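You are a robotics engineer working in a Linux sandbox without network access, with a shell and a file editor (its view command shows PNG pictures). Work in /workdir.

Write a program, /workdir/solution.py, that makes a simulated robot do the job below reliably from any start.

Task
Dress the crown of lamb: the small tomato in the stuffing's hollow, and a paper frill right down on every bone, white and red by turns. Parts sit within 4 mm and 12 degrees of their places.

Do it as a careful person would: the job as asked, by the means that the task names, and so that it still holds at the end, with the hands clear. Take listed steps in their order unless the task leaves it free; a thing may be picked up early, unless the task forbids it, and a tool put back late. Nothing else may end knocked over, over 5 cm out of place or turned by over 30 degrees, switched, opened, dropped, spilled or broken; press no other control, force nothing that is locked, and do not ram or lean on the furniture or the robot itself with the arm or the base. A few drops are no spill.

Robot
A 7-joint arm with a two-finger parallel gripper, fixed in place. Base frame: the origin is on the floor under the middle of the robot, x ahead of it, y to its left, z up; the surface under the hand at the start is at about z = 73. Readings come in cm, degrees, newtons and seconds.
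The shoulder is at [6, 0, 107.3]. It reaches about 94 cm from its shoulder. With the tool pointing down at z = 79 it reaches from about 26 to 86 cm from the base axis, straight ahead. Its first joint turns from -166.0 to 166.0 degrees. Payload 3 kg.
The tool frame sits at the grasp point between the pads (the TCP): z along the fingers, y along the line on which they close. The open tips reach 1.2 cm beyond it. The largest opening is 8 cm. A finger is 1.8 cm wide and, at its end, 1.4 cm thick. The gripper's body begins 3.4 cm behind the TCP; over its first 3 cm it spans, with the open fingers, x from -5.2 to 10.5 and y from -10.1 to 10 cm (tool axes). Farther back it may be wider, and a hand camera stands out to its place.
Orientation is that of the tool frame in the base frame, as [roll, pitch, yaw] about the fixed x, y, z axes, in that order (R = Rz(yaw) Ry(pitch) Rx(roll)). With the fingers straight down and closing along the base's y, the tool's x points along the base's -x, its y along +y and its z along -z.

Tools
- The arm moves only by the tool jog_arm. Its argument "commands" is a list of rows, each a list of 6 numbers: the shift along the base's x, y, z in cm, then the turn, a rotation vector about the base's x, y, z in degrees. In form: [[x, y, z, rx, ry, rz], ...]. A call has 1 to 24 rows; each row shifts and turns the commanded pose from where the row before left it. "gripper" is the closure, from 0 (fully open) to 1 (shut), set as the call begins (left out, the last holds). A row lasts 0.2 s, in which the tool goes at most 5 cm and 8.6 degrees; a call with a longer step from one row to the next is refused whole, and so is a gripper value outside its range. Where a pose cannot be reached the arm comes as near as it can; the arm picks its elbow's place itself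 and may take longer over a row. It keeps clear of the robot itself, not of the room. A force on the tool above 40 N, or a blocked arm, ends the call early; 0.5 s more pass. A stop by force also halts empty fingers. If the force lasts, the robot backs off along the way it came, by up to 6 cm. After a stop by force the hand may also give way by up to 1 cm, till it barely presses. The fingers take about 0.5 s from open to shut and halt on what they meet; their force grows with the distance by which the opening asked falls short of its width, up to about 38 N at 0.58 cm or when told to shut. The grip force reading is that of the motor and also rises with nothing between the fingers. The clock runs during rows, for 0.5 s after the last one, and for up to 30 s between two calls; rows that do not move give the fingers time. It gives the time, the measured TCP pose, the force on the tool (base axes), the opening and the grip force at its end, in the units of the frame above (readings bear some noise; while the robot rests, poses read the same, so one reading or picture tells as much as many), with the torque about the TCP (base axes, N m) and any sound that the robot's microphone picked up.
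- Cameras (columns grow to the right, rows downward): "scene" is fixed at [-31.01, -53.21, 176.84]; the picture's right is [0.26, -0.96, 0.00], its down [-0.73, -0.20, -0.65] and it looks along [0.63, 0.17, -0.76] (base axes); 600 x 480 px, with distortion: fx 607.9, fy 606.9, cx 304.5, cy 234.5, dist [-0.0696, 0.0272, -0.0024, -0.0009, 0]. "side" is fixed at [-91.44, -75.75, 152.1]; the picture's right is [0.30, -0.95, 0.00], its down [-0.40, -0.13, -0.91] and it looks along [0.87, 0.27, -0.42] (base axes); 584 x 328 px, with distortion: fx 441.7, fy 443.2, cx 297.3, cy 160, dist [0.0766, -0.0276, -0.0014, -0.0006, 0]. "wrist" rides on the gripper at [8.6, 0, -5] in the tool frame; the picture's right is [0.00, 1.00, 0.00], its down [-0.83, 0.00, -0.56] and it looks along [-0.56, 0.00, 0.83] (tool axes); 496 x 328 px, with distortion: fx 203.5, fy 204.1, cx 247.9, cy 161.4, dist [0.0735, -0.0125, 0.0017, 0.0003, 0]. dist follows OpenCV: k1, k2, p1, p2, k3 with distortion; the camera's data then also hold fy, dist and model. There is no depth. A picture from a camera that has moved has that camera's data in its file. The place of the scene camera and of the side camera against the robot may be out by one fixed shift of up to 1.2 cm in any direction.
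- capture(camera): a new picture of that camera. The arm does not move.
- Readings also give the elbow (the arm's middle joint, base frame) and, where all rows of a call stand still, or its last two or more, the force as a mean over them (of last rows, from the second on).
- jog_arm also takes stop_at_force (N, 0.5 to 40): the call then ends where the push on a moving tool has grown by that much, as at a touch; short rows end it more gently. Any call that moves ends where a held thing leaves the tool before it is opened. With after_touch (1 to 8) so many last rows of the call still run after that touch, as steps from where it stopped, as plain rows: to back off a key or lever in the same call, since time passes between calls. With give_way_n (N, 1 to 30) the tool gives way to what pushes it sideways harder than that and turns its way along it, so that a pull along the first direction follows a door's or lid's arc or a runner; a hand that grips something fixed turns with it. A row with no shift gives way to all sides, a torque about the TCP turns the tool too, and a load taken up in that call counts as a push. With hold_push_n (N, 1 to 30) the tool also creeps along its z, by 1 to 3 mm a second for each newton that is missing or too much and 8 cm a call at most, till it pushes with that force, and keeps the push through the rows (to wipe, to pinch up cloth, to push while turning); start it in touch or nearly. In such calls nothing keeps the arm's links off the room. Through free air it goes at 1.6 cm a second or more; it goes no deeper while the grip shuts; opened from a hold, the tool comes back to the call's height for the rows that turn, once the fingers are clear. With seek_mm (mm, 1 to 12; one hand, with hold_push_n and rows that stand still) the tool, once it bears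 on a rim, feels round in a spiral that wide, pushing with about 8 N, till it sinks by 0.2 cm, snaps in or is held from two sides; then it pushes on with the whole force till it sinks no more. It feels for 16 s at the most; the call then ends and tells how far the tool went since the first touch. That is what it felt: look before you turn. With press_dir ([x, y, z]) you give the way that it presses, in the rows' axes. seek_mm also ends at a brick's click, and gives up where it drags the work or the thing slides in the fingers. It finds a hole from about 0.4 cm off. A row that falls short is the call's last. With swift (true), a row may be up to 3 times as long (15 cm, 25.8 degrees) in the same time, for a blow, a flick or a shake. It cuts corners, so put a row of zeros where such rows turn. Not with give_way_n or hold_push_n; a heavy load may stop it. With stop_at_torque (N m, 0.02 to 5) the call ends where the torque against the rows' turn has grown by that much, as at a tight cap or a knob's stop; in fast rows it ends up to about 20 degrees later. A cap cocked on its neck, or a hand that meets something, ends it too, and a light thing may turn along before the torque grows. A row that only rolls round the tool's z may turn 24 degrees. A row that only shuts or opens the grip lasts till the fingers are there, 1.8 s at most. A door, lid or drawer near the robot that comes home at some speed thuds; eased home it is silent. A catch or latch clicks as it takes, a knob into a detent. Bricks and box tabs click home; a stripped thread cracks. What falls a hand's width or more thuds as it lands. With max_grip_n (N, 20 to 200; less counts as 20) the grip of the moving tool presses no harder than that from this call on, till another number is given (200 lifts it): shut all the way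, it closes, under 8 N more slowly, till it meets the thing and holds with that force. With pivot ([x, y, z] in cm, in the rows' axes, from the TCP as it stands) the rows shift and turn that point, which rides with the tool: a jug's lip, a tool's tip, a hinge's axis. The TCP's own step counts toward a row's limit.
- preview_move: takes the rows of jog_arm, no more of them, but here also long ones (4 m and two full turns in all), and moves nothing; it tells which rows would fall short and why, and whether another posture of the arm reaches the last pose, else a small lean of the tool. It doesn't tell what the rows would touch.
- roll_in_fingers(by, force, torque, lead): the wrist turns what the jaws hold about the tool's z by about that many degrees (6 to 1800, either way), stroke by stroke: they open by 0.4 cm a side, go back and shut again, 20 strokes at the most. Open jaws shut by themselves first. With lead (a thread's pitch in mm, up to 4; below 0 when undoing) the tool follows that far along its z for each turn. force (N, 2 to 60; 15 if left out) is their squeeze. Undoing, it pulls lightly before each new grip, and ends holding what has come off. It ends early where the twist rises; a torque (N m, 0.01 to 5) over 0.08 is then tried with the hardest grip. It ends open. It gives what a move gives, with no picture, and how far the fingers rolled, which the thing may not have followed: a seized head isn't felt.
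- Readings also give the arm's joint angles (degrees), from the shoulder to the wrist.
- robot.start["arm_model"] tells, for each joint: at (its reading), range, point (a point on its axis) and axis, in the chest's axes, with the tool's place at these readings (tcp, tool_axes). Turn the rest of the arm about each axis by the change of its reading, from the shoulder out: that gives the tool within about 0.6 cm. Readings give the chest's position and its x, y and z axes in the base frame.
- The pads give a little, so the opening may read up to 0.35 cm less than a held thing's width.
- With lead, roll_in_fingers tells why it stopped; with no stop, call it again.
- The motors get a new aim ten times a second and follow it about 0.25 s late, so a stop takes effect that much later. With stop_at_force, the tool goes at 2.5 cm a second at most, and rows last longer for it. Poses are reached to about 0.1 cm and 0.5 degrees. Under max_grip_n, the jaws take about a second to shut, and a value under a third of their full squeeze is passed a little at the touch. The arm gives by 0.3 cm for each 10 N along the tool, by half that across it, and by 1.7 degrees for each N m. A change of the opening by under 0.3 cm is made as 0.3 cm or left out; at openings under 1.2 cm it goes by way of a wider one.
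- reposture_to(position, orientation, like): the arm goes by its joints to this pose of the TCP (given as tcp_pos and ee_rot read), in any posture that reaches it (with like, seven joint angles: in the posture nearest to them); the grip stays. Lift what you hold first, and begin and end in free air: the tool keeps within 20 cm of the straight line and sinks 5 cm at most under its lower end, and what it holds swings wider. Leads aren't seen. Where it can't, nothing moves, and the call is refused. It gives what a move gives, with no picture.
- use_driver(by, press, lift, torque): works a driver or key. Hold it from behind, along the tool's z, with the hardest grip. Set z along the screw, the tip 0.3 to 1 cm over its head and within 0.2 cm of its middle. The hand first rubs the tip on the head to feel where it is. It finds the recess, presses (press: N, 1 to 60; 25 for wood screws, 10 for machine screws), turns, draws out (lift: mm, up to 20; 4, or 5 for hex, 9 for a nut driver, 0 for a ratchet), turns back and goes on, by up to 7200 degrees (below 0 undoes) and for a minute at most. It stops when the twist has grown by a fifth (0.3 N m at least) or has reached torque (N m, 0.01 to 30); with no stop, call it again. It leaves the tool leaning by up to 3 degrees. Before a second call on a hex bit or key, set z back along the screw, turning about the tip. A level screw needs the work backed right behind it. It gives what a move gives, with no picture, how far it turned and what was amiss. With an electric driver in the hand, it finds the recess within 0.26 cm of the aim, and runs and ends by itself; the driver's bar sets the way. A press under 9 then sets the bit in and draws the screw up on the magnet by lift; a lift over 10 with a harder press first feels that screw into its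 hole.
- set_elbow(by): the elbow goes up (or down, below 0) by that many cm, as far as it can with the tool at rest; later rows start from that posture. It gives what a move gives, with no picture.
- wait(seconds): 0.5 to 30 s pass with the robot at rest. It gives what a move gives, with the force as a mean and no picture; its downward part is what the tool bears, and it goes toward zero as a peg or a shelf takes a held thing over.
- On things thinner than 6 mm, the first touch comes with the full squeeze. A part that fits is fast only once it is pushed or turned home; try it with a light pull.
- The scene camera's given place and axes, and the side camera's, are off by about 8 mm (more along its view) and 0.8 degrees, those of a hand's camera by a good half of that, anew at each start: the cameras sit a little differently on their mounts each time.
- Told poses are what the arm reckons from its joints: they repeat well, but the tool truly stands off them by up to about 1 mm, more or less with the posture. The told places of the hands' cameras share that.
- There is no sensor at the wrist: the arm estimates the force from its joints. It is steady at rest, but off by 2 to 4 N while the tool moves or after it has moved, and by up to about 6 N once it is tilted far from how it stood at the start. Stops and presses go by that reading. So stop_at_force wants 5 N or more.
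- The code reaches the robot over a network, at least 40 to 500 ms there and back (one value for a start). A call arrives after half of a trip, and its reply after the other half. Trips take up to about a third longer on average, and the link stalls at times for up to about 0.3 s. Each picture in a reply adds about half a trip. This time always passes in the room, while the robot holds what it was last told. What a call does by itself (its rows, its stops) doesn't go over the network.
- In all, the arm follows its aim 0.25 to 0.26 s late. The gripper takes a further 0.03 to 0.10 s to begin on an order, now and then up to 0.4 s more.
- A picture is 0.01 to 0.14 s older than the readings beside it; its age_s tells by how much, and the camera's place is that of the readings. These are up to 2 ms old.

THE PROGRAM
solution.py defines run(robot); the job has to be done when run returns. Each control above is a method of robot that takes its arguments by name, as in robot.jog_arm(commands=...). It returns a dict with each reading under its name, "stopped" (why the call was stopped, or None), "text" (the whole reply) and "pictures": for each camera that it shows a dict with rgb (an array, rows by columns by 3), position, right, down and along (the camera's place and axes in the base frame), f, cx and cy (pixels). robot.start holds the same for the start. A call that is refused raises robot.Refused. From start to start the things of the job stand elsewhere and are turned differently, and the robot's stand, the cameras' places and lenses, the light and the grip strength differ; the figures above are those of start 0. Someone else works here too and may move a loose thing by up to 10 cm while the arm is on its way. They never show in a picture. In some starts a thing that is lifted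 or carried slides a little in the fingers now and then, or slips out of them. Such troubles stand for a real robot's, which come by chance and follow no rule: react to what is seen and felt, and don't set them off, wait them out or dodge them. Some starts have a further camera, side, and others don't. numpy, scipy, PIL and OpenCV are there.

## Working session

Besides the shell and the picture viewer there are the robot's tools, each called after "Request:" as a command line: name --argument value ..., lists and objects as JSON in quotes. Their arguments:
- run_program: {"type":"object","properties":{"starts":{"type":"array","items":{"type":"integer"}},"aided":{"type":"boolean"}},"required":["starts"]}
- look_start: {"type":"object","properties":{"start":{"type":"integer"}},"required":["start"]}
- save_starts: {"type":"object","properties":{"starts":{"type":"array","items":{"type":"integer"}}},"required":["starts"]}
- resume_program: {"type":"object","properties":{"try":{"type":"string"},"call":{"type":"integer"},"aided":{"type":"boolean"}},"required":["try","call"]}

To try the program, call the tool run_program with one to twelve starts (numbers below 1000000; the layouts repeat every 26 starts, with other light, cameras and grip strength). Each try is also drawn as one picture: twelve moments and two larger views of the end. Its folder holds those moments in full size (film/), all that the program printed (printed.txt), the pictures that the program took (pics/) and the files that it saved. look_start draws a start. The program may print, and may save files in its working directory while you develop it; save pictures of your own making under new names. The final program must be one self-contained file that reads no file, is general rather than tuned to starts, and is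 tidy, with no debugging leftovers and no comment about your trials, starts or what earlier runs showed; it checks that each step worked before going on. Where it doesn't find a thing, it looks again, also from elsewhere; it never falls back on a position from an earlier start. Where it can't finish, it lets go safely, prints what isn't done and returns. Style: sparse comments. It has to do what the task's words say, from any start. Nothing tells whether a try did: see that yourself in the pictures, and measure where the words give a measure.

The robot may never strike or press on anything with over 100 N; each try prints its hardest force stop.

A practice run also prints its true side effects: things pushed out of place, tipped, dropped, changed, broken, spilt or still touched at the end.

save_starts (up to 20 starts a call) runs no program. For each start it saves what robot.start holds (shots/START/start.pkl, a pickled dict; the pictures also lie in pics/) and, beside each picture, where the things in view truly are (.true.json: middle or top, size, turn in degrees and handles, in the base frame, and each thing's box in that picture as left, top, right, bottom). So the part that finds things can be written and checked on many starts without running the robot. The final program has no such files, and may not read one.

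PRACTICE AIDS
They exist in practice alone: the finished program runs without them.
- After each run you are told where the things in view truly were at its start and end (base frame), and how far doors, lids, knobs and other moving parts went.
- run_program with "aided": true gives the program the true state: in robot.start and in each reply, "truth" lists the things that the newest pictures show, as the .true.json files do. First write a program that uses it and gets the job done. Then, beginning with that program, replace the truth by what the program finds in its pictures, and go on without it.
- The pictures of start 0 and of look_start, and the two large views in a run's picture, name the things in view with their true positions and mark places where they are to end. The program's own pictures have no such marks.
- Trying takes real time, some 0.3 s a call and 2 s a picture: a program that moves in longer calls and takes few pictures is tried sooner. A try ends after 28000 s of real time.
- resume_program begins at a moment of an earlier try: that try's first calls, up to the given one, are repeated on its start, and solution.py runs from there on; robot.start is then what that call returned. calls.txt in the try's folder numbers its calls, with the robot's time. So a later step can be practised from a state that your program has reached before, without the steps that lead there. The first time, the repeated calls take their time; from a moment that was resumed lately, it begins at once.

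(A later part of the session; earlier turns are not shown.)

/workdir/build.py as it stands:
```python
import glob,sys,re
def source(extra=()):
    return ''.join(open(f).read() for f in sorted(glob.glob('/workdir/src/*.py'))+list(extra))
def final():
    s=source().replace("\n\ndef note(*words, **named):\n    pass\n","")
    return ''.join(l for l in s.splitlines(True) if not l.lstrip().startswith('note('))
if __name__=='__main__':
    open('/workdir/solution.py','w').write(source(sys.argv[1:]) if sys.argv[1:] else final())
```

```bash
cd /workdir && sed -n 760,1130p solution.py
```

```text
    def __init__(self, views, crown, shoulder):
        span = np.arange(-60, 60.1, self.STEP)
        self.cells = crown.platter + np.stack([*np.meshgrid(span, span, indexing='ij'), np.zeros((len(span),) * 2)], -1)
        off_platter = norm(self.cells - crown.platter) > PLATTER_RADIUS + 1
        wood = weights = slope = 0
        for view in views:
            uv = view.project(self.cells)
            seen = view.shows(uv) & ~crown.hides(view.at, self.cells) & off_platter
            weight = ndi.binary_erosion(seen, iterations=2) * unit(view.at - self.cells)[..., 2] ** 3
            warmth = blur(sample(np.minimum(view.hues()[0], 1.1), uv), 0.8)
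            rise = np.stack([*np.gradient(warmth), np.zeros(seen.shape)], -1) / 0.07
            slope = slope + (weight / np.maximum(norm(rise), 1))[..., None] * rise
            wood, weights = wood + weight * sample(view.wood, uv), weights + weight
        self.seen = weights > 0.04
        self.bare = self.seen & (wood > 0.6 * weights)
        self.slope = slope / (weights[..., None] + 0.01)
        self.uprights = [Upright(point, facing, ends, views, crown) for point, facing, ends in self.borders()
                         if min((shoulder - point) @ facing, (crown.platter - point) @ facing) > PLATTER_RADIUS - 1]

    def look_up(self, grid, points):
        index = np.round((points - self.cells[0, 0])[..., :2] / self.STEP).astype(int)
        return grid[tuple(np.moveaxis(np.clip(index, 0, len(grid) - 1), -1, 0))]

    def borders(self):
        """Long straight lines at which the wood ends: a point, the direction toward the wood, and the two ends."""
        strong = norm(self.slope) > 0.6
        points, inward = self.cells[strong], unit(self.slope[strong])
        facings = level(np.arange(0.0, 360))
        for _ in range(10):
            bins = np.round((points - self.cells[0, 0]) @ facings.T + 200).astype(int)
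            aligned = facings @ inward.T > 0.96
            votes = [np.bincount(column[chosen], minlength=400) for column, chosen in zip(bins.T, aligned)]
            angle, offset = np.unravel_index(np.argmax(votes), (360, 400))
            on = (bins[:, angle] == offset) & aligned[angle]
            if on.sum() < 50:
                return
            for _ in range(3):
                point = points[on].mean(0)
                facing = np.linalg.svd(points[on, :2] - point[:2], full_matrices=False)[2][1]
                facing = np.append(facing * np.sign(facing @ facings[angle, :2]), 0)
                on = (abs((points - point) @ facing) < 1.3) & (inward @ facing > 0.93)
            points, inward = points[~on], inward[~on]
            along = np.arange(-60, 60.0, self.STEP)
            line = point + along[:, None] * np.cross(UP, facing)
            present = self.look_up(self.slope, line) @ facing > 0.4
            runs, _ = ndi.label(~ndi.binary_opening(self.look_up(self.seen, line) & ~present, iterations=4))
            lengths = np.bincount(runs, present & (runs > 0)) * self.STEP
            span = along[runs == lengths.argmax()]
            if lengths.max() > 25:
                yield point, facing, (span[0], span[-1])


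class Board:
    """The board with pegs on which the frills are kept."""

    def __init__(self, values):
        self.values = np.array(values, float)
        self.middle, self.axes = np.append(values[:2], TABLE), turn(values[2] * UP)

    def outline(self, eye=None):
        """Points along the upper edges or, on the sides that face an eye, along the lower ones."""
        normals = np.repeat(level(np.arange(0.0, 360, 90)), 12, 0)
        square = normals + np.tile(np.linspace(-0.9, 0.9, 12), 4)[:, None] * np.cross(UP, normals)
        points, normals = self.middle + square * [*BOARD_HALF, 0] @ self.axes.T, normals @ self.axes.T
        facing = np.zeros(len(points), bool) if eye is None else ((eye - points) * normals).sum(1) > 0
        return points + np.outer(~facing, BOARD_TOP * UP), normals

    def balls(self):
        pegs = np.array([[x, y, z] for x, y in PEG_GRID for z in (PEG_TOP - 1, PEG_TOP - 0.3)])
        return self.middle + pegs @ self.axes.T, np.full(len(pegs), 0.4)

    def distance(self, points):
        beyond = abs((points - self.middle) @ self.axes) - [*BOARD_HALF, BOARD_TOP]
        return norm(np.maximum(beyond, 0)) + np.minimum(beyond.max(-1), 0)


def find_board(views, crown):
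    """The board as a rectangle that is lighter than what lies round it; None if none stands out."""
    span, margin = np.arange(-60, 60.1, 0.5), 29
    cells = crown.platter + grid(span, span, [BOARD_TOP]).reshape(len(span), len(span), 3)
    slope = weights = 0
    for view in views:
        uv = view.project(cells)
        wooden = view.shows(uv) & (sample(view.wood, uv) > 0) & ~crown.hides(view.at, cells)
        weight = ndi.binary_erosion(wooden) * unit(view.at - cells)[..., 2] ** 3
        rise = np.stack(np.gradient(blur(sample(view.light, uv), 0.7)), -1) / 0.06
        slope, weights = slope + (weight / np.maximum(norm(rise), 1))[..., None] * rise, weights + weight
    slope, middles = slope / (weights[..., None] + 0.1), cells[margin:-margin, margin:-margin]
    best, board, size = 0.45, None, len(middles)
    for angle in np.arange(0.0, 180, 2):
        points, normals = Board([0, 0, angle]).outline()
        index = np.round(2 * points[:, :2]).astype(int).reshape(4, -1, 2) + margin
        sides = [-np.mean([slope[i:i + size, j:j + size] for i, j in side], 0) @ normal[:2]
                 for side, normal in zip(index, normals[::12])]
        score = np.sort(np.stack(sides, -1)) @ [0.3, 0.3, 0.2, 0.2]
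        if score.max() > best:
            best, board = score.max(), Board([*middles.reshape(-1, 3)[np.argmax(score), :2], angle])
    return board and Board(fit_outline(lambda values, view: Board(values).outline(view.at), board.values, views,
                                       (0.6, 0.45, 0.3, 0.2), lambda values: values - board.values)[0])


class Chain:
    """Kinematics of the arm, for many postures at once."""

    def __init__(self, start):
        model, chest = start['arm_model'], np.array(start['chest position'], float)
        self.home = np.array(model['at'], float)
        self.limits = np.array(model['range'], float) + [5, -5]
        self.limits[3, 0] = 36
        self.points = np.array(model['point'], float) + chest
        self.axes = unit(model['axis'])
        self.tcp = np.array(model['tcp'], float) + chest
        self.tool = Rotation.from_matrix(np.array(model['tool_axes'], float).T).as_matrix()
        self.shoulder = self.points[0]
        self.skew = np.cross(np.eye(3), self.axes[:, None])

    def forward(self, joints):
        """Tool place and orientation, and each joint's point and axis."""
        angles = np.radians(joints - self.home)[..., None, None]
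        turns = np.eye(3) + np.sin(angles) * self.skew + (1 - np.cos(angles)) * (self.skew @ self.skew)
        total, place = np.eye(3), np.broadcast_to(self.shoulder, (len(joints), 3))
        points, axes = [], []
        for i, after in enumerate([*self.points[1:], self.tcp]):
            total = total @ turns[:, i]
            points.append(place)
            axes.append(total @ self.axes[i])
            place = place + total @ (after - self.points[i])
        return place, total @ self.tool, np.stack(points, 1), np.stack(axes, 1)

    def inverse(self, places, turns, seed=None):
        """Elbow-up postures for the poses, and whether each pose is reached."""
        joints = self.guess(places, turns) if seed is None else np.array(np.broadcast_to(seed, (len(places), 7)))
        busy, reached = np.arange(len(places)), np.zeros(len(places), bool)
        for _ in range(30):
            q = joints[busy]
            place, tool, points, axes = self.forward(q)
            error = np.hstack([places[busy] - place, 20 * np.radians(turn_between(tool, turns[busy]))])
            done = norm(error) < 0.03
            reached[busy[done]] = True
            jacobian = np.concatenate([np.cross(axes, place[:, None] - points), 20 * axes], 2)
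            normal = jacobian @ np.swapaxes(jacobian, 1, 2) + 1.5 * np.eye(7)
            pull = jacobian @ error[..., None]
            normal[:, 2, 2] += 400
            pull[:, 2, 0] -= 400 * np.radians(q[:, 2])
            step = np.degrees(np.linalg.solve(normal, pull)[..., 0])
            step *= np.minimum(1, 25 / np.maximum(abs(step).max(1, keepdims=True), 1e-9))
            busy = busy[~done]
            joints[busy] = np.clip((q + step)[~done], *self.limits.T)
            if not len(busy):
                break
        return joints, reached

    def guess(self, places, turns):
        heading = bearing(places - self.shoulder)
        roll = bearing(np.stack([turns[:, 1, 1] - turns[:, 0, 0], -turns[:, 1, 0] - turns[:, 0, 1]], -1))
        joints = np.tile([0.0, 30, 0, 100, 0, 50, 0], (len(places), 1))
        joints[:, 0], joints[:, 6] = heading, wrap(heading - roll + 45) - 45
        return joints

    def balls(self, joints):
        """The wrist, forearm and elbow as balls: centres and radii."""
        place, tool, points, axes = self.forward(joints)
        wrist, along, across = points[:, 5], axes[:, 4], axes[:, 5]
        elbow, neck = points[:, 3], place - 21 * tool[..., 2]
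        balls = [(wrist - across, 5.6), (wrist + 7.3 * across, 6.0), (wrist + 7.5 * across - 7 * along, 5.2),
                 (wrist + 6 * across - 13 * along, 5.5), (wrist + 2 * across - 19 * along, 6.2),
                 (wrist - 26 * along, 6.5), (elbow, 11.0), (neck, 5.0), ((neck + wrist) / 2, 5.2),
                 (neck - 4.5 * tool[..., 2], 5.4)]
        return np.stack([b[0] for b in balls], 1), np.array([b[1] for b in balls])


def strain(joints):
    """How near each posture is to a stretched or folded elbow, a straight wrist or the end of the last joint."""
    elbow, wrist, roll = joints[:, 3], joints[:, 5], joints[:, 6]
    parts = [(55 - elbow) / 25, (elbow - 145) / 15, (25 - abs(wrist)) / 18, (abs(roll + 45) - 140) / 25]
    return (np.maximum(parts, 0) ** 2).sum(0)


def box_distance(points, boxes):
    """Signed distance from each point to the nearest of the boxes."""
    beyond = np.maximum(boxes[:, 0] - points[:, None], points[:, None] - boxes[:, 1])
    return (norm(np.maximum(beyond, 0)) + np.minimum(beyond.max(-1), 0)).min(1)


class Space:
    """Solids and balls that the hand and the arm have to keep clear of."""
    FAR = 5.0

    def __init__(self, chain, solids, balls, failed, slack):
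        """Failed are the poses at which a step has gone wrong; slack is by how much the margins may be cut."""
        self.chain, self.solids, self.failed, self.slack = chain, solids, failed, slack
        column = chain.shoulder * [1, 1, 0] + np.outer(np.arange(76.0, 116, 8), UP), np.full(5, 12.0)
        self.centres, self.radii = (np.concatenate(part) for part in zip(column, *balls))
        ends = corners(HAND_BOXES)
        self.hand_points = np.concatenate([ends.reshape(-1, 3)] + [ends[:2].reshape(-1, 3) * [1, share, 1]
                                                                   for share in (0.15, 0.45, 0.75)])

    def from_solids(self, points):
        return np.min([solid.distance(points) for solid in self.solids], 0)

    def hand_room(self, places, turns, gaps, held=None):
        """For each pose the clearance of the fingers, and that of the hand with what it holds."""
        gaps = np.broadcast_to(gaps, len(places))
        if len(places) > 400:
            halves = zip(*(np.array_split(part, 2) for part in (places, turns, gaps)))
            return np.concatenate([self.hand_room(*half, held) for half in halves], 1)
        boxes = HAND_BOXES if held is None else np.concatenate([HAND_BOXES, [held]])
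        points = self.hand_points if held is None else np.concatenate([self.hand_points, corners(held)])
        shut = finger_corners(0)[[0, 3, 4, 7]].reshape(-1, 3)
        tips = shut + gaps[:, None, None] / 2 * np.outer(np.repeat([1, -1], 16), [0, 1, 0])
        back = np.swapaxes(turns, 1, 2)
        fingers = np.minimum(self.from_solids(places[:, None] + tips @ back).min(1), self.FAR)
        hand = np.minimum(self.from_solids(places[:, None] + points @ back).min(1), self.FAR)
        outside = np.maximum(np.maximum(places.min(0) - self.centres, self.centres - places.max(0)), 0)
        near = norm(outside) - self.radii < 23
        local, radii = (self.centres[near] - places[:, None]) @ turns, self.radii[near]
        close = (abs(local - [2.9, 0, -5.5]) < np.add.outer(radii + self.FAR, [8.2, 10.5, 10.5])).all(-1)
        pose, ball = np.nonzero(close)
        local = local[close]
        np.minimum.at(hand, pose, box_distance(local, boxes) - radii[ball])
        local[:, 1] = abs(local[:, 1]) - gaps[pose] / 2
        close = norm(local) - radii[ball] < 8
        np.minimum.at(fingers, pose[close], box_distance(local[close], FINGER_BOXES) - radii[ball[close]])
        return fingers, hand

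    def arm_room(self, joints):
        centres, radii = self.chain.balls(joints)
        from_balls = away_from(centres.reshape(-1, 3), self.centres[5:], self.radii[5:]).reshape(len(joints), -1)
        return (np.minimum(self.from_solids(centres), from_balls) - radii).min(1)

    def room(self, joints, gap, held=None):
        places, turns, _, _ = self.chain.forward(joints)
        return np.minimum(np.minimum(*self.hand_room(places, turns, gap, held)), self.arm_room(joints))

    def between(self, start, end, step=2.0):
        """Postures from one to another, so close that no part of the hand goes much over a step."""
        places, turns, _, _ = self.chain.forward(np.linspace(start, end, 9))
        way = norm(np.diff(places, axis=0)) + 0.22 * norm(turn_between(turns[:-1], turns[1:]))
        return np.linspace(start, end, int(8 * way.max() / step) + 2)

    def exits(self, end):
        """Postures over one end of a way, some of them drawn toward the robot; None for those out of reach."""
        (place,), (tool,), _, _ = self.chain.forward(end[None])
        pull, height = grid([0, 8, 18], TABLE + np.array([12, 17, 22, 27, 33, 40])).T
        inward = unit((self.chain.shoulder - place) * [1, 1, 0])
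        places = place + np.outer(np.maximum(height - place[2], 2), UP) + np.outer(pull, inward)
        joints, reached = self.chain.inverse(places, np.array([tool] * len(places)), end)
        return [posture if good else None for posture, good in zip(joints, reached)]

    def arcs(self, ends, centre):
        places, line = self.chain.forward(ends)[0], np.linspace(*ends, 7)
        first, last = bearing(places - centre)
        sweep = wrap(last - first)
        for sweep, least, rise in grid([sweep, sweep - np.copysign(360, sweep)], [15, 11.5], [0, 4]):
            radii = np.maximum(np.linspace(*norm((places - centre)[:, :2]), 7), least)
            arc = centre + radii[:, None] * level(np.linspace(first, first + sweep, 7))
            arc[:, 2] = places[:, 2].max() + rise
            joints, reached = self.chain.inverse(arc, self.chain.forward(line)[1], line)
            if reached.all():
                yield joints

    def detours(self, ends, centre):
        """Postures to go by: none, the same exit at both ends, an arc round the centre, and any two exits."""
        yield ()
        exits = [self.exits(end) for end in ends]
        arcs = () if centre is None else self.arcs(ends, centre)
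        for detour in itertools.chain(zip(*exits), arcs, itertools.product(*exits)):
            if all(posture is not None for posture in detour):
                yield detour

    def route(self, start, goal, gap, held=None, centre=None):
        """Postures that lead from start to goal, if it can be done with ample room and not over the centre."""
        ends = np.array([start, goal])
        places, end_room = self.chain.forward(ends)[0], self.room(ends, gap, held) - 0.25

        @cache
        def fault(first, second):
            path = self.between(np.array(first), np.array(second))
            passed, room = self.chain.forward(path)[0], self.room(path, gap, held)
            for grade, growth, ample in ((3, 0.03, 1.0), (2, 0.12, 2.0)):
                if (room < np.minimum((end_room + growth * norm(passed[:, None] - places)).min(1), ample)).any():
                    return grade
            if centre is None:
                return 0
            return int(norm((passed - centre)[:, :2]).min() < min(9.8, norm((places - centre)[:, :2]).min() - 0.4))

        best, least = None, 3
        for detour in self.detours(ends, centre):
            stops = [start, *detour, goal]
            legs = [(tuple(first), tuple(second)) for first, second in zip(stops, stops[1:])]
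            if all(fault(*leg) < least for leg in [legs[-1], *legs]):
                best, least = stops, max(fault(*leg) for leg in legs)
            if least == 0:
                break
        if best is None:
            raise NoWay('no free way leads there')
        return best


class Arm:
    """The robot's controls, with its last readings."""

    def __init__(self, robot):
        self.robot, self.chain = robot, Chain(robot.start)
        self.read(robot.start)
        view = View(robot.start['pictures']['wrist'])
        self.eye_at, self.eye_axes = (view.at - self.place) @ self.turn, self.turn.T @ view.axes
        self.mount = np.zeros(6)

    def read(self, reply):
        self.place = np.array(reply['tcp_pos'], float)
        self.turn = Rotation.from_euler('xyz', reply['ee_rot'], degrees=True).as_matrix()
        self.joints, self.gap = np.array(reply['joint angles'], float), reply['finger_gap']
        self.stopped, self.force = reply.get('stopped') or '', reply['grasp_force']
        self.holding = self.force > 0.7

    def posture(self):
        return self.chain.inverse(self.place[None], self.turn[None])[0][0]

    def follow(self, places, turns, **options):
        """Go through the poses, one to a row; False if the arm was stopped. A light grip may pass for a lost one."""
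        for _ in range(5):
            path, axes = np.concatenate([[self.place], places]), np.concatenate([[self.turn], turns])
            rows = np.hstack([np.diff(path, axis=0), turn_between(axes[:-1], axes[1:])])
            self.read(self.robot.jog_arm(commands=rows.tolist(), **options))
            if not (self.holding and 'held thing' in self.stopped):
                break
            nearest = np.argmin(norm(places - self.place) + 0.2 * norm(turn_between(turns, self.turn)))
            places, turns = places[nearest:], turns[nearest:]
        return not self.stopped

    def straight(self, place, tool=None, step=2.0, **options):
        swing = turn_between(self.turn, self.turn if tool is None else tool)
        count = min(int(max(norm(place - self.place) / step, norm(swing) / min(4 * step, 6))) + 1, 24)
        shares = np.arange(1, count + 1)[:, None] / count
        return self.follow(self.place + shares * (place - self.place), turn(shares * swing) @ self.turn, **options)

    def feel(self, place, tool, step):
        """Go slowly; False at a touch. The force reading is rough, so only a touch that comes twice counts."""
        return any(self.straight(place, tool, step, stop_at_force=7) for _ in range(2))

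    def settle(self, place, tool):
        for _ in range(2):
            if norm(place - self.place) > 0.06 or norm(turn_between(self.turn, tool)) > 0.35:
                self.straight(place, tool)
        if norm(place - self.place) > 0.3 or norm(turn_between(self.turn, tool)) > 1.5:
            raise Trouble('the arm did not reach its place')

    def travel(self, space, place, tool, held=None, avoid=None):
        goal, reached = self.chain.inverse(place[None], tool[None])
        if not reached[0]:
            raise NoWay('a place is out of reach')
        stops = space.route(self.posture(), goal[0], self.gap, held, avoid)
        legs = [space.between(a, b, 0.5) for a, b in zip(stops, stops[1:])]
        places, turns, _, _ = self.chain.forward(np.concatenate(legs))
        keep = spaced(places, turns)
        places[-1], turns[-1] = place, tool
        for rows in np.array_split(keep, len(keep) // 14 + 1):
            self.centre_elbow(space, held)
            if not self.follow(places[rows], turns[rows]) or norm(places[rows[-1]] - self.place) > 2:
                raise Trouble('the arm was stopped on its way')
        self.centre_elbow(space, held)

    def centre_elbow(self, space, held):
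        """Bring the arm back to the posture that the clearances were reckoned for, higher up if there is no room."""
        place, tool = self.place, self.turn
        for _ in range(4):
            postures = np.array([self.joints, self.posture()])
            if norm(np.subtract(*self.chain.balls(postures)[0])).max() < 5 and abs(self.joints[2]) < 40:
                break
```

```bash
cd /workdir && sed -n 1130,1480p solution.py
```

```text
                break
            if space.room(np.linspace(*postures, 12), self.gap, held).min() > 1.5:
                angles = Rotation.from_matrix(tool).as_euler('xyz', degrees=True)
                with suppress(self.robot.Refused):
                    self.read(self.robot.reposture_to(position=self.place.tolist(), orientation=angles.tolist(),
                                                      like=postures[1].tolist()))
                break
            above, reached = self.chain.inverse(self.place + np.outer([0, 2, 4], UP), np.array([tool] * 3))
            room = space.room(above, self.gap, held)
            if not reached.all() or room.min() < min(room[0] - 0.1, 1.5):
                break
            self.straight(self.place + 4 * UP, tool)
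        if norm(place - self.place) > 0.5:
            self.straight(place, tool)

    def grip(self, gap):
        self.read(self.robot.jog_arm(commands=[[0.0] * 6], gripper=float(np.clip(1 - gap / 8, 0, 1))))

    def squeeze(self, gaps, force):
        """Close to one opening after the other till the grip has this force; small changes go by way of a wider one."""
        for gap in gaps:
            if self.gap < gap + 0.35:
                self.grip(gap + 0.75)
            self.grip(gap)
            if self.force >= force:
                return

    def look(self, camera='wrist'):
        view = View(self.robot.capture(camera=camera)['pictures'][camera])
        if camera == 'wrist':
            view.correct(self.mount)
            view.hide(finger_corners(self.gap) @ self.turn.T + self.place, 7)
        return view

    def tool_for_eye(self, eyes, axes):
        turns = axes @ self.eye_axes.T
        return eyes - turns @ self.eye_at, turns


def spaced(places, turns):
    """Indices of poses that lie at most one row's step apart."""
    keep, last = [], 0
    for index in range(1, len(places) - 1):
        pause = norm(places[index + 1] - places[index]) < 1e-6
        shift, swing = norm(places[index + 1] - places[last]), norm(turn_between(turns[last], turns[index + 1]))
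        if pause or shift > 4 or swing > 7.5:
            keep += [index] * (1 + pause)
            last = index
    return keep + [len(places) - 1] * 2


class Scene:
    """What is known of the table, and the looking that keeps it up to date."""

    def __init__(self, arm):
        self.arm, self.chain = arm, arm.chain
        self.crown = self.room = self.board = self.wood = self.clutter = self.tomato = None
        self.loose, self.seated, self.failed, self.slack, self.play = [], {}, [], 0.0, 0.27

    def known(self):
        return [thing for thing in (self.tomato, *self.seated.values(), *self.loose) if thing]

    def space(self, without=None):
        solids = [Level(TABLE + CLUTTER_HEIGHT if self.clutter is None else TABLE)]
        solids += (self.room.uprights if self.room else []) + [thing for thing in (self.crown, self.board) if thing]
        balls = [thing.balls() for thing in (self.crown, self.board, *self.known()) if thing and thing is not without]
        return Space(self.chain, solids, balls + ([self.clutter] if self.clutter else []), self.failed, self.slack)

    def wanted(self, colour):
        """How many things of a colour are not yet in place."""
        if colour == 'tomato':
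            return int(self.tomato is None)
        return 6 - sum(frill.colour == colour for frill in self.seated.values())

    def lying(self, colour):
        return [thing for thing in self.loose if thing.colour == colour]

    def missing(self, colour):
        return self.wanted(colour) > len(self.lying(colour))

    def undone(self):
        parts = ['the tomato is not in the hollow'] * self.wanted('tomato')
        parts += [f'{12 - len(self.seated)} of the bones have no frill right down'] * (len(self.seated) < 12)
        turns = {(bone + (frill.colour == 'red')) % 2 for bone, frill in self.seated.items()}
        return parts + ['the colours do not go by turns'] * (len(turns) > 1)

    def look(self):
        view = self.arm.look()
        if self.wood:
            view.sort_colours(self.wood)
        return view

    def spot_crown(self):
        """Rough place of the crown; the hand is turned aside for another look if need be."""
        arm = self.arm
        views = [View(picture) for picture in arm.robot.start['pictures'].values()]
        place, tool = arm.place, arm.turn
        for swing in (-15, 15, -30, None):
            spot, score = max(map(spot_crown, views), key=lambda found: found[1])
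            if score > 0.5:
                return spot
            if swing is not None:
                arm.travel(self.space(), turn(swing * UP) @ place + 8 * UP, turn(swing * UP) @ tool)
                views = [arm.look('scene'), arm.look()]
        raise Trouble('the crown was not found')

    def find_crown(self):
        """Look at the crown from all round: where it stands, and what is on it."""
        arm, known = self.arm, self.crown
        spot = known.platter if known else self.spot_crown()
        heading = bearing(spot - self.chain.shoulder)
        arm.travel(self.space(), spot + 32 * UP, frame(-UP, -level(heading)))
        views = [self.look()]
        spot = find_platter(views, spot, 12 if known else 8)
        for extra in (0, 35):
            for yaw, lean in ((-90, 0.15), (-20, -0.2), (20, 0.15), (90, 0.15), (165, 0.0)):
                ahead = level(heading + yaw + extra)
                arm.travel(self.space(), spot + 24 * UP, frame(lean * ahead - UP, -ahead))
                views.append(self.look())
            crown, mount, share = fit_crown(views, spot, arm.mount, 100 if known else 1.5)
            if share > (0.55 if known else 0.65):
                break
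        if share < 0.45:
            raise Trouble('the bones were not found')
        if not known or cdist(crown.tips, known.tips).min(1).max() > 0.2:
            self.crown = crown
        if not known:
            arm.mount, self.wood = mount, wood_warmth(views, crown)
            for view in views:
                view.sort_colours(self.wood)
            self.room = Room(views, crown, self.chain.shoulder)
        self.read_crown(views)
        return views

    def read_crown(self, views):
        """Note the frills on the bones and the tomato in the hollow; what sits askew counts as loose."""
        crown, self.seated, self.tomato = self.crown, {}, None
        self.loose = [thing for thing in self.loose if thing.middle[2] < TABLE + 8]
        for bone in np.flatnonzero(dressed_bones(views, crown)):
            redness = np.median([filled(crown.frill(bone, 'red'), view) for view in views])
            frill = crown.frill(bone, 'red' if redness > 0 else 'white')
            seen, share = measured(frill, views, crown, None)
            if share > 0.4 and (seen.head - frill.head) @ frill.axis > 0.4:
                self.loose.append(frill.put(seen.head, frill.axis))
            else:
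                self.seated[bone] = frill
        tomato, share = measured(Tomato(crown.hollow), views, crown, None)
        if share > 0.45 and norm((tomato.middle - crown.hollow)[:2]) < (0.38 if self.seated else self.play):
            self.tomato = tomato
        elif share > 0.45:
            self.loose.append(tomato)
            self.play = min(self.play + 0.04, 0.38)

    def low_among_clutter(self, places, turns, targets):
        """Whether the hand would be low near unknown things, among which a glass may stand unseen."""
        low = (places[:, 2:] + turns[:, 2] @ hand_corners(8).T).min(1) < TABLE + CLUTTER_HEIGHT
        if self.clutter:
            others = self.clutter[0][away_from(self.clutter[0], targets, 0) > 6]
            low &= away_from(places[:, :2], others[:, :2], 0) < 24
        return low

    def stations(self, targets, distance, elevations):
        """Reachable and free poses from which the hand's camera looks at one of the targets."""
        index, azimuth, elevation, roll = grid(np.arange(len(targets)), np.arange(0.0, 360, 45), elevations,
                                               np.arange(0.0, 360, 45)).T
        back = np.cos(np.radians(elevation))[:, None] * level(azimuth) + np.outer(np.sin(np.radians(elevation)), UP)
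        eyes, axes = targets[index.astype(int)] + distance * back, frame(-back, level(roll))
        places, turns = self.arm.tool_for_eye(eyes, axes)
        good = np.flatnonzero((turns[:, 2, 2] < -0.65) & ~self.low_among_clutter(places, turns, targets))
        if not len(good):
            return eyes[good], axes[good], np.zeros((0, 7))
        joints, reached = self.chain.inverse(places[good], turns[good])
        usable = reached & (strain(joints) < 1) & (self.space().room(joints, self.arm.gap) > 2)
        return eyes[good[usable]], axes[good[usable]], joints[usable]

    def effort(self, joints):
        return 0.006 * abs(joints - self.arm.joints).max(1) + strain(joints)

    def look_from(self, eye, axes):
        """A list with the picture from this pose; empty if the arm cannot get there."""
        try:
            self.arm.travel(self.space(), *self.arm.tool_for_eye(eye, axes))
        except NoWay:
            return []
        return [self.look()]

    def look_beside(self, view):
        """Two more pictures, from a step to the side and a step up or down in the picture."""
        arm, space, others = self.arm, self.space(), []
        place, tool = arm.place, arm.turn
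        for side in unit(view.axes.T[:2] * [1, 1, 0]):
            places = place + np.outer([2.5, -2.5], side)
            joints, reached = self.chain.inverse(places, np.array([tool, tool]), arm.joints)
            arm.straight(places[np.argmax(np.minimum(space.room(joints, arm.gap), 3) + 3 * reached - strain(joints))])
            others.append(self.look())
        return others

    def covers(self, eye, axes, points):
        """Whether a camera at this pose would show each point well."""
        local = (points - eye) @ axes
        x, y = (local[:, :2] / np.maximum(local[:, 2:], 0.1)).T
        inside = (abs(x) < 0.9) & (y > -0.6) & ((y < 0.15) | ((y < 0.6) & (abs(x) < 0.15)))
        return inside & (unit(eye - points)[:, 2] > 0.75) & ~self.crown.hides(eye, points)

    def table_spots(self, step):
        """Places on the table, within the arm's reach, at which a thing may lie."""
        span = np.arange(-46, 46.1, step)
        spots = self.crown.platter + grid(span, span, [0.0])
        radius = norm(spots - self.crown.platter)
        open_table = ndi.binary_dilation(self.room.bare, iterations=6)
        good = (radius > 9) & ((radius < 15) | (radius < 48) & self.room.look_up(open_table, spots))
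        good &= norm((spots - self.chain.shoulder)[:, :2]) < 93
        for upright in self.room.uprights:
            good &= upright.distance(spots) > 0
        return spots[good]

    def tour(self):
        """Pictures of the table, each from where most is to be seen that the earlier ones left out."""
        cells = self.table_spots(3) + 3 * UP
        need = np.exp(-norm(cells - self.crown.middle) / 40)
        eyes, axes, joints = self.stations(self.table_spots(11.5), 32, [68.0, 86.0])
        cover = np.array([self.covers(eye, tool, cells) for eye, tool in zip(eyes, axes)]).reshape(-1, len(cells))
        unused = np.ones(len(eyes), bool)
        while unused.any():
            best = np.argmax(np.where(unused, cover @ need / need.sum() - 0.05 * self.effort(joints), -9))
            need, unused = need * np.where(cover[best], 0.3, 1), unused & (norm(eyes - eyes[best]) > 8)
            yield from self.look_from(eyes[best], axes[best])

    def find_loose(self, crown_views):
        """Find the things that are not yet in place, and what else stands about."""
        mains, others, points, examined = [], [], np.zeros((0, 3)), []
        self.arm.grip(8)
        for view in self.tour():
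            beside = self.look_beside(view)
            mains, others = mains + [view], others + beside
            points = np.concatenate([points, raised_points(view, beside)])
            if len(mains) == 8:
                self.loose = [thing for thing in self.loose if thing.middle[2] > TABLE + 8]
            elif len(mains) not in (12, 16):
                continue
            self.board = find_board(mains, self.crown)
            guesses = self.take_stock(mains, mains + others, self.table_candidates(points))
            guesses += self.take_stock(crown_views, crown_views, self.crown_candidates())
            self.map_clutter(mains + others, points)
            for guess, share in sorted(guesses, key=lambda pair: -pair[1]):
                fresh = len(examined) < len(mains) and all(norm(guess.head - head) > 2 for head in examined)
                likely = (share > 0.45 or len(mains) == 16) and not overlap(guess, self.known())
                if fresh and likely and self.missing(guess.colour):
                    examined.append(guess.head)
                    self.examine(guess)
            self.map_clutter(mains + others, points)
            if len(mains) == 16 or not any(map(self.missing, COLOURS)):
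                return

    def table_candidates(self, points):
        return snapped((snapped(points, 1.0)[:, None] + grid(*[np.arange(-1, 1.1, 0.5)] * 3)).reshape(-1, 3), 0.5)

    def crown_candidates(self):
        span = np.arange(-13, 13.1, 0.5)
        return self.crown.middle + grid(span, span, np.concatenate([np.arange(1.5, 5, 0.5), np.arange(9.5, 16, 0.5)]))

    def open_spots(self, spots):
        """Those of the spots at which the middle of a loose thing could be."""
        crown, height = self.crown, spots[:, 2] - TABLE
        spots = spots[(height > 0.9) & ((height < 6.5) | (height < 16) & (norm((spots - crown.middle)[:, :2]) < 9))]
        for solid in (crown, *self.room.uprights):
            spots = spots[solid.distance(spots) > 0.3]
        for thing in (crown, *self.known()):
            spots = spots[away_from(spots, *thing.balls()) > 0.6]
        return spots

    def take_stock(self, mains, views, spots):
        """Note the things that the views leave no doubt of, and give the doubtful ones with their support."""
        guesses = []
        for colour in filter(self.missing, COLOURS):
            for thing, share in find_things(colour, mains, views, self.crown, self.board, self.open_spots(spots)):
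                if thing.sure and self.missing(colour) and not overlap(thing, self.known()):
                    self.loose.append(thing)
                else:
                    guesses.append((thing, share))
        return guesses

    def examine(self, guess):
        """Look at a doubtful thing from near by and from three sides, and note it if it is one."""
        for distance in (19, 26, 31):
            eyes, axes, joints = self.stations(guess.middle[None], distance, [55.0, 68.0, 82.0])
            free = np.array([not self.crown.hides(eye, guess.inside()).any() for eye in eyes], bool)
            rays = unit(eyes - guess.middle)
            if free.any() and (rays[free] @ rays[free].T).min() < 0.85:
                break
        else:
            return False
        views, apart = [], np.where(free, 0.6, -9)
        for _ in range(6):
            if len(views) < 3:
                best = np.argmax(apart + 0.3 * rays[:, 2] - 0.15 * self.effort(joints))
                views += self.look_from(eyes[best], axes[best])
                apart = np.minimum(apart, norm(rays - rays[best]))
        spots = self.open_spots(guess.head + grid(*[np.arange(-3.2, 3.3, 0.4)] * 3))
        for thing, share in find_things(guess.colour, views, views, self.crown, self.board, spots)[:1]:
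            if share > 0.42 and not overlap(thing, self.known()):
                self.loose.append(thing)
                return True
        return False

    def map_clutter(self, views, points):
        """Columns of balls under the raised points that no known thing accounts for."""
        crown = self.crown
        points = points[(norm((points - crown.platter)[:, :2]) > PLATTER_RADIUS + 1.5) & (points[:, 2] > TABLE + 0.8)]
        for thing in self.loose:
            points = points[away_from(points, *thing.balls()) > 1.8]
        for solid in filter(None, [self.board, *self.room.uprights]):
            points = points[solid.distance(points) > 2.8]
        wooden = seen = 0
        for view in views:
            uv = view.project(points)
            shown = view.shows(uv) & ~crown.hides(view.at, points)
            wooden, seen = wooden + shown * sample(view.wood, uv), seen + shown
        points = points[(wooden < 0.6 * seen) | (points[:, 2] < TABLE + 2.2)]
        points = points[cKDTree(points).query_ball_point(points, 1.5, return_length=True) > 15]
        columns = snapped((snapped(points, 1.4)[:, None] - np.outer(np.arange(0, 21, 1.4), UP)).reshape(-1, 3), 1.4)
        columns = columns[columns[:, 2] > TABLE]
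        self.clutter = columns, np.full(len(columns), 0.9)

    def free_spots(self, count):
        """Places on bare wood, in easy reach and well clear of everything, to put a thing down."""
        space, spots = self.space(), self.table_spots(2)
        spots = spots[self.room.look_up(ndi.binary_erosion(self.room.bare, iterations=8), spots)]
        clear = away_from(spots + 2 * UP, space.centres, space.radii)
        if self.board:
            clear = np.minimum(clear, self.board.distance(spots))
        score = np.minimum(clear, 11) + 0.3 * np.minimum(space.from_solids(spots + 24 * UP), 24)
        score -= 0.25 * abs(norm((spots - self.chain.shoulder)[:, :2]) - 54)
        chosen, free = [], clear > 5
        while free.any() and len(chosen) < count:
            chosen.append(spots[np.argmax(np.where(free, score, -np.inf))])
            free &= norm(spots - chosen[-1]) > 12
        return chosen


class Grip:
    """A way to hold a thing: its axes and the place of its head in the tool frame, and the openings of the fingers."""

    def __init__(self, axes, head, shut, taking, leaving, cost):
        self.axes, self.head, self.cost = axes, head, cost
        self.shut, self.taking, self.leaving = shut, taking, leaving

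    def held(self, thing, place, tool):
        """The thing as it sits in a hand at this pose."""
        return thing.put(place + tool @ self.head, tool @ self.axes[:, 2])
```

```bash
cd /workdir && sed -n 1480,1810p solution.py
```

```text
    def box(self, thing):
        centres, radii = self.held(thing, np.zeros(3), np.eye(3)).balls()
        return np.array([(centres - radii[:, None]).min(0), (centres + radii[:, None]).max(0)])


def side_grip(angle, beyond, below_head, shut, taking, leaving, cost):
    """Pads on two sides, with the fingers at an angle to the thing's axis and the thing beyond the pads' middle."""
    axis = turn([0, -angle, 0]) @ -UP
    return Grip(frame(axis, [0, 1, 0]), beyond * UP + below_head * axis, shut, taking, leaving,
                cost + 0.2 * (angle / 45) ** 2)


def skew_grip(axes, beyond):
    """A frill pinched aslant, by its head or, at a great skew, from end to end; good only for moving it aside."""
    axis = axes[:, 2]
    facing, skew = np.array([0, np.copysign(1, axis[1]), 0]), abs(axis[1])
    head, width = np.array([0.75 * skew * np.sign(axis[0]), 0, beyond]), 2.6
    if skew > 0.7:
        ends = np.array([-HEAD_AT * axis - TUBE_RADIUS * unit(facing - skew * axis), 0.95 * facing])
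        head, width = beyond * UP - ends.mean(0), (ends[1] - ends[0]) @ facing
    cost = 1 + 2 * beyond ** 3 + 1.5 * skew + 9 * (0.7 < skew < 0.85)
    return Grip(axes, head, width - np.array([0.25, 0.55, 0.85]), width + 0.9, width + 1.3, cost)


ANGLES = [sign * angle for angle in (10, 20, 30, 37.5, 45, 52.5, 60, 75, 90) for sign in (1, -1)]
TOMATO_GRIPS = [side_grip(angle, beyond, 0, np.arange(4.43, 4.1, -0.05), 6.5, 5.5, 0)
                for angle in (0, -15, 15, -30, 30) for beyond in (0.5, 0.8)]
FRILL_GRIPS = [side_grip(angle, beyond, 0, (2.22, 2.12), 4.0, 3.6, beyond / 4)
               for angle in [0, *ANGLES] for beyond in (0, 0.6)]
FRILL_GRIPS += [side_grip(angle, 0.7, 2.0, (1.38, 1.3), 3.6, 3.6, 0.4) for angle in ANGLES if abs(angle) > 40]
FRILL_GRIPS += [side_grip(angle, 0.5, 2.7, (1.38, 1.3), 3.6, 3.6, -1.5) for angle in (-150, 150, -165, 165)]
FRILL_GRIPS += [side_grip(angle, 0.9, 3.0, (1.38, 1.3), 3.0, 3.0, 0) for angle in (-135, 135, -120, 120, -105, 105)]


def shortfall(room, ample):
    return np.maximum(1 - room / ample, 0) ** 2


def pose_costs(space, places, turns, gaps, way):
    """How tight or strained each pose is, with the straight way out of it; infinite where it cannot be had."""
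    costs = np.where(turns[:, 2, 2] < -0.4, 0.1 * (1 + turns[:, 2, 2]), np.inf)
    fingers, hand = np.full((2, len(places)), space.FAR)
    for distance in (0, 1.2, 3, LIFT):
        live = np.flatnonzero(np.isfinite(costs))
        if len(live):
            room = space.hand_room(places[live] + distance * way, turns[live], gaps[live])
            fingers[live], hand[live] = np.minimum([fingers[live], hand[live]], room)
            costs[(fingers < 0.08 - space.slack / 2) | (hand < 0.25 - space.slack)] = np.inf
    costs += 1.5 * shortfall(fingers, 0.9) + 2 * shortfall(hand, 1.8)
    for place, tool in space.failed:
        costs += 1.5 * ((norm(places - place) < 2) & (np.einsum('nij,ij->n', turns, tool) > 2.8))
    joints = np.zeros((len(places), 7))
    for distance in (0, LIFT):
        live = np.flatnonzero(np.isfinite(costs))
        if len(live):
            joints[live], reached = space.chain.inverse(places[live] + distance * way, turns[live],
                                                        joints[live] if distance else None)
            room = space.arm_room(joints[live])
            usable = reached & (room > 0.5 - space.slack)
            costs[live] += np.where(usable, shortfall(room, 4) + strain(joints[live]) / 2, np.inf)
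    return costs


class Options:
    """For each grip the best pose of the hand that holds a thing at its place."""

    def __init__(self, space, thing, grips, way=UP, taking=True, spins=np.arange(0.0, 360, 7.5)):
        self.thing, self.grips, self.way = thing, grips, way
        turns = frame(thing.axis, square_to(thing.axis, spins)) @ np.array([[grip.axes.T] for grip in grips])
        places = thing.head - np.einsum('gsij,gj->gsi', turns, [grip.head for grip in grips])
        gaps = np.repeat([grip.taking if taking else grip.leaving for grip in grips], len(spins))
        costs = pose_costs(space, places.reshape(-1, 3), turns.reshape(-1, 3, 3), gaps, way).reshape(len(grips), -1)
        best = np.arange(len(grips)), costs.argmin(1)
        self.costs, self.places, self.turns = costs[best] + [grip.cost / 2 for grip in grips], places[best], turns[best]


def skew_options(space, frill):
    """The dozen best ways to pinch a frill that is in a tight corner."""
    yaw, lean, tip = grid(np.arange(0.0, 360, 3.75), np.arange(-64.0, 65, 4), [0, -6, 6, -12, 12, -20, 20, -28, 28]).T
    turns = frame(-UP, level(yaw)) @ turn(np.outer(lean, [0, 1, 0])) @ turn(np.outer(tip, [1, 0, 0]))
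    own = frame(frill.axis, square_to(frill.axis, 0.0))
    grips = [skew_grip(tool.T @ own, beyond) for tool in turns for beyond in (0.5, 0.8, 1.0)]
    costs = Options(space, frill, grips, spins=np.zeros(1)).costs + [grip.cost / 2 for grip in grips]
    return Options(space, frill, [grips[index] for index in np.argsort(costs)[:12]], spins=np.zeros(1))


class Move:
    """A thing taken from one place to another with one grip; the cost includes what then remains to be done."""

    def __init__(self, source, target, bone=None, remains=0.0):
        best = np.argmin(source.costs + target.costs)
        self.cost, self.grip, self.bone = source.costs[best] + target.costs[best] + remains, source.grips[best], bone
        self.thing, self.goal = source.thing, target.thing
        self.taken, self.left = ((end.places[best], end.turns[best], end.way) for end in (source, target))


def cheapest(moves):
    return min(moves, key=lambda move: move.cost)


def plan_tomato(scene):
    tomato = scene.lying('tomato')[0]
    space = scene.space(tomato)
    source = Options(space, tomato, TOMATO_GRIPS)
    return Move(source, Options(space, Tomato(scene.crown.hollow + DROP * UP), TOMATO_GRIPS, taking=False))


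def open_bones(scene, colour):
    """The bare bones on which a frill of this colour would keep the colours by turns."""
    return [bone for bone in range(12) if bone not in scene.seated
            and all(((bone - other) % 2 == 0) == (frill.colour == colour) for other, frill in scene.seated.items())]


def rests(scene, colour, count):
    """A thing as it could be put down at free places: upright, and a frill also lying in several directions."""
    spots = scene.free_spots(count)
    if colour == 'tomato':
        return [Tomato(spot + TOMATO_MIDDLE * UP) for spot in spots]
    both = [Frill(colour, spot, level(heading)).rests(TABLE) for spot in spots for heading in np.arange(0.0, 360, 60)]
    return [standing for standing, _, _ in both[::6]] + [lying for _, lying, _ in both]


def raised(thing, height=DROP):
    return thing.put(thing.head + height * UP, thing.axis)


def plan_frill(scene, colour):
    """The easiest move of the best pairing of frills and bones; a frill that suits no bone is first put down anew."""
    crown, space, frills = scene.crown, scene.space(), scene.lying(colour)
    bones = {bone: Options(space, crown.frill(bone, colour), FRILL_GRIPS, crown.axes[bone], False)
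             for bone in open_bones(scene, colour)}

    def onto_bones(source):
        return [Move(source, target, bone) for bone, target in bones.items()]

    sources = [Options(scene.space(frill), frill, FRILL_GRIPS, frill.axis if frill.axis[2] > 0.9 else UP)
               for frill in frills]
    direct = np.array([onto_bones(source) for source in sources])
    best = cheapest(direct[linear_sum_assignment([[min(move.cost, 5) for move in row] for row in direct])])
    if best.cost < 2.0:
        return best
    stages = []
    for rest in rests(scene, colour, 3):
        source = Options(space, rest, FRILL_GRIPS)
        onward = [Move(source, stage, None, remains) for stage, remains in stages if stage.thing.upright]
        stages.append((Options(space, raised(rest), FRILL_GRIPS), 1.5 + cheapest(onto_bones(source) + onward).cost))
    if any(frill.axis[2] < -0.15 for frill in frills):
        tipped = [(stage.thing.put(stage.thing.head, stage.thing.axis - 0.8 * UP), remains)
                  for stage, remains in stages if not stage.thing.upright]
        stages += [(Options(space, frill, FRILL_GRIPS), remains + 0.5) for frill, remains in tipped]
    moves = [*direct.ravel()] + [Move(source, stage, None, remains) for source in sources for stage, remains in stages]
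    if cheapest(moves).cost > 6:
        for source in (skew_options(scene.space(frill), frill) for frill in frills):
            moves += [Move(source, Options(space, stage.thing, source.grips), None, remains)
                      for stage, remains in stages]
    return cheapest(moves)


class Job:
    """The moves of the job, each checked before the next."""

    def __init__(self, robot):
        self.arm = Arm(robot)
        self.scene, self.home = Scene(self.arm), (self.arm.place, self.arm.turn)
        self.move, self.moves_left, self.least_clear = None, 40, 1.1

    @contextmanager
    def visiting(self, place, tool, way):
        """Bring the hand to the way in to a pose, and draw it back out afterwards, whatever happens."""
        arm, scene = self.arm, self.scene
        load = (self.move.grip.box(self.move.thing), scene.crown.middle) if arm.holding else ()
        scene.failed.append((place, tool))
        arm.travel(scene.space(), place + LIFT * way, tool, *load)
        try:
            yield
            scene.failed.pop()
        finally:
            out = arm.place + (LIFT - (arm.place - place) @ way) * way
            if not arm.straight(out, tool, step=1.0):
                arm.straight(out, tool, step=1.0)

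    def take(self, move):
        arm, scene, thing = self.arm, self.scene, move.thing
        place, tool, way = move.taken
        arm.grip(move.grip.taking)
        self.move = move
        with self.visiting(place, tool, way):
            view = scene.look()
            seen, share = thing.fitted([view], (0.7, 0.5, 0.35, 0.25), resting=True)
            shift = (seen.head - thing.head) * (share > 0.4)
            if absent(thing, view, scene.crown) or norm(shift) > 0.6:
                raise Trouble('a thing is no longer where it was')
            place = place + shift / 2
            if not arm.feel(place, tool, 0.5):
                raise Trouble('the hand met something on its way down')
            arm.settle(place, tool)
            arm.squeeze(move.grip.shut, 1.8 if thing.colour == 'tomato' else 4)
            if not arm.holding:
                arm.grip(move.grip.taking)
                raise Trouble('the fingers closed on nothing')
            scene.loose.remove(thing)
        self.check_hold()

    def check_hold(self):
        if not self.arm.holding:
            raise Trouble('a thing slipped out of the fingers')

    def check_crown(self, view):
        crown = self.scene.crown
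        clear = crown.stands_out(view, [bone in self.scene.seated for bone in range(12)])
        if clear < self.least_clear:
            self.least_clear = clear - 0.03
            raise Trouble('the crown is no longer where it was')

    def put_on_bone(self, move):
        arm, scene = self.arm, self.scene
        place, tool, way = move.left
        with self.visiting(place, tool, way):
            arm.straight(place + (SEAT_DEPTH + 1.0) * way, tool, step=1.0)
            arm.settle(place + (SEAT_DEPTH + 1.0) * way, tool)
            self.check_hold()
            view = scene.look()
            self.check_crown(view)
            if not arm.feel(place + (SEAT_DEPTH - 0.8) * way, tool, 0.25):
                raise Trouble('a frill missed its bone')
            arm.feel(place, tool, 0.25)
            self.check_hold()
            if (arm.place - place) @ way > 0.6:
                raise Trouble('a frill did not go down')
            arm.grip(move.grip.leaving)
        view = scene.look()
        if absent(move.goal, view, scene.crown):
            raise Trouble('a frill did not stay on its bone')
        scene.seated[move.bone] = move.goal

    def put_down(self, grip, place, tool, way):
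        arm = self.arm
        with self.visiting(place, tool, way):
            self.check_hold()
            if arm.feel(place, tool, 0.4):
                arm.settle(place, tool)
            arm.grip(grip.leaving)

    def carry(self, move):
        scene = self.scene
        self.moves_left -= 1
        self.take(move)
        if move.bone is not None:
            return self.put_on_bone(move)
        self.put_down(move.grip, *move.left)
        if move.thing.colour == 'tomato':
            scene.tomato = move.goal
            scene.find_crown()
        elif not scene.examine(move.goal):
            raise Trouble('a frill is not where it was put')

    def free_hand(self):
        """Put down whatever the hand still holds: on bare table or, failing that, where it came from."""
        if not self.arm.holding:
            return
        grip, space = self.move.grip, self.scene.space()
        choices = [Options(space, raised(rest, 0.4), [grip]) for rest in rests(self.scene, self.move.thing.colour, 5)]
        choices.sort(key=lambda choice: choice.costs[0] + 0.5 * (not choice.thing.upright))
        poses = [(choice.places[0], choice.turns[0], UP) for choice in choices if np.isfinite(choice.costs[0])]
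        for pose in [*poses[:4], self.move.taken]:
            with suppress(NoWay):
                return self.put_down(grip, *pose)
        raise Trouble('there is no place to put a thing down')

    def next_move(self, colours):
        scene = self.scene
        for colour in colours:
            if self.moves_left > 0 and scene.wanted(colour) > 0 and scene.lying(colour):
                move = plan_tomato(scene) if colour == 'tomato' else plan_frill(scene, colour)
                if np.isfinite(move.cost):
                    return move
        return None

    def attempt(self, tomato_first):
        """Take stock and do all that can be done; True if the crown was found fully dressed."""
        scene = self.scene
        self.free_hand()
        views = scene.find_crown()
        if not scene.undone():
            return True
        scene.find_loose(views)
        while move := self.next_move(COLOURS[:1] if tomato_first and scene.wanted('tomato') else COLOURS):
            self.carry(move)
        scene.slack = min(scene.slack + 0.2 * bool(scene.loose), 0.6)
        return False

    def work(self):
        idle, best = 0, 0
        while idle < 5:
            try:
                if self.attempt(tomato_first=idle < 3):
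                    return
            except (Trouble, ValueError, self.arm.robot.Refused) as trouble:
                print(f'Looking again: {trouble}.')
            placed = len(self.scene.seated) + bool(self.scene.tomato)
            idle, best = (0, placed) if placed > best else (idle + 1, best)

    def let_go(self):
        """Lower what is still held as far as there is room for it, and open the fingers."""
        arm = self.arm
        if arm.holding:
            places = arm.place - np.outer(np.arange(0, 30, 0.5), UP)
            joints, reached = arm.chain.inverse(places, np.array([arm.turn] * len(places)))
            free = reached & (self.scene.space().room(joints, 4, self.move.grip.box(self.move.thing)) > 0.2)
            if free[0]:
                arm.feel(places[np.cumprod(free).sum() - 1], arm.turn, 0.5)
            arm.grip(self.move.grip.leaving)

    def go_home(self):
        self.arm.travel(self.scene.space(), *self.home)

    def withdraw(self):
        for step in (self.free_hand, self.let_go, self.go_home):
            try:
                step()
            except (Trouble, ValueError, self.arm.robot.Refused) as trouble:
                print(f'While withdrawing: {trouble}.')


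def run(robot):
    job = Job(robot)
    job.work()
    job.withdraw()
    undone = job.scene.undone()
    print('Not done: ' + '; '.join(undone) + '.' if undone else 'The crown is dressed.')
```

```bash
cd /workdir && cp solution.py old/final_v2.py && python build.py dev/log.py && wc -l solution.py && cat rep.py | head -60
```

```text
1882 solution.py
import sys,re,glob
import numpy as np
for d in sorted(sum([glob.glob(f'/workdir/runs/{a}*') for a in sys.argv[1:]],[])):
    L=open(d+'/notes.txt').read().split('\n'); print('==',d.split('/')[-1],L[-2].split()[1],'moves',sum(' move ' in l for l in L))
    for l in L:
        odd=False
        m=re.search(r'true-exp \[(.*?)\] tilt (\d+)/(\d+)',l)
        if m:
            v=np.array(m.group(1).split(),float); odd=np.abs(v).max()>.27 or abs(int(m.group(2))-int(m.group(3)))>4
            s=re.search(r'short (\S+)',l); odd|=bool(s) and abs(float(s.group(1)))>.3
        elif ' hover ' in l:
            v=np.array(re.search(r'thing \[(.*?)\]',l).group(1).split(),float); odd=np.abs(v).max()>.27
        elif ' move ' in l: odd=' head a' not in l or '->[' in l and 'tomato' not in l or float(l.split(' c')[-1])>2
        elif ' guess ' in l or ' ok ' in l: odd=False
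        elif ' crown [' in l: odd=float(l.split()[-1])<.6
        elif 'surveyed' in l: odd='loose [1, 6, 6] wanted [1, 6, 6] board True' not in l
        else: odd=bool(l)
        if odd: print(l[:190])
```

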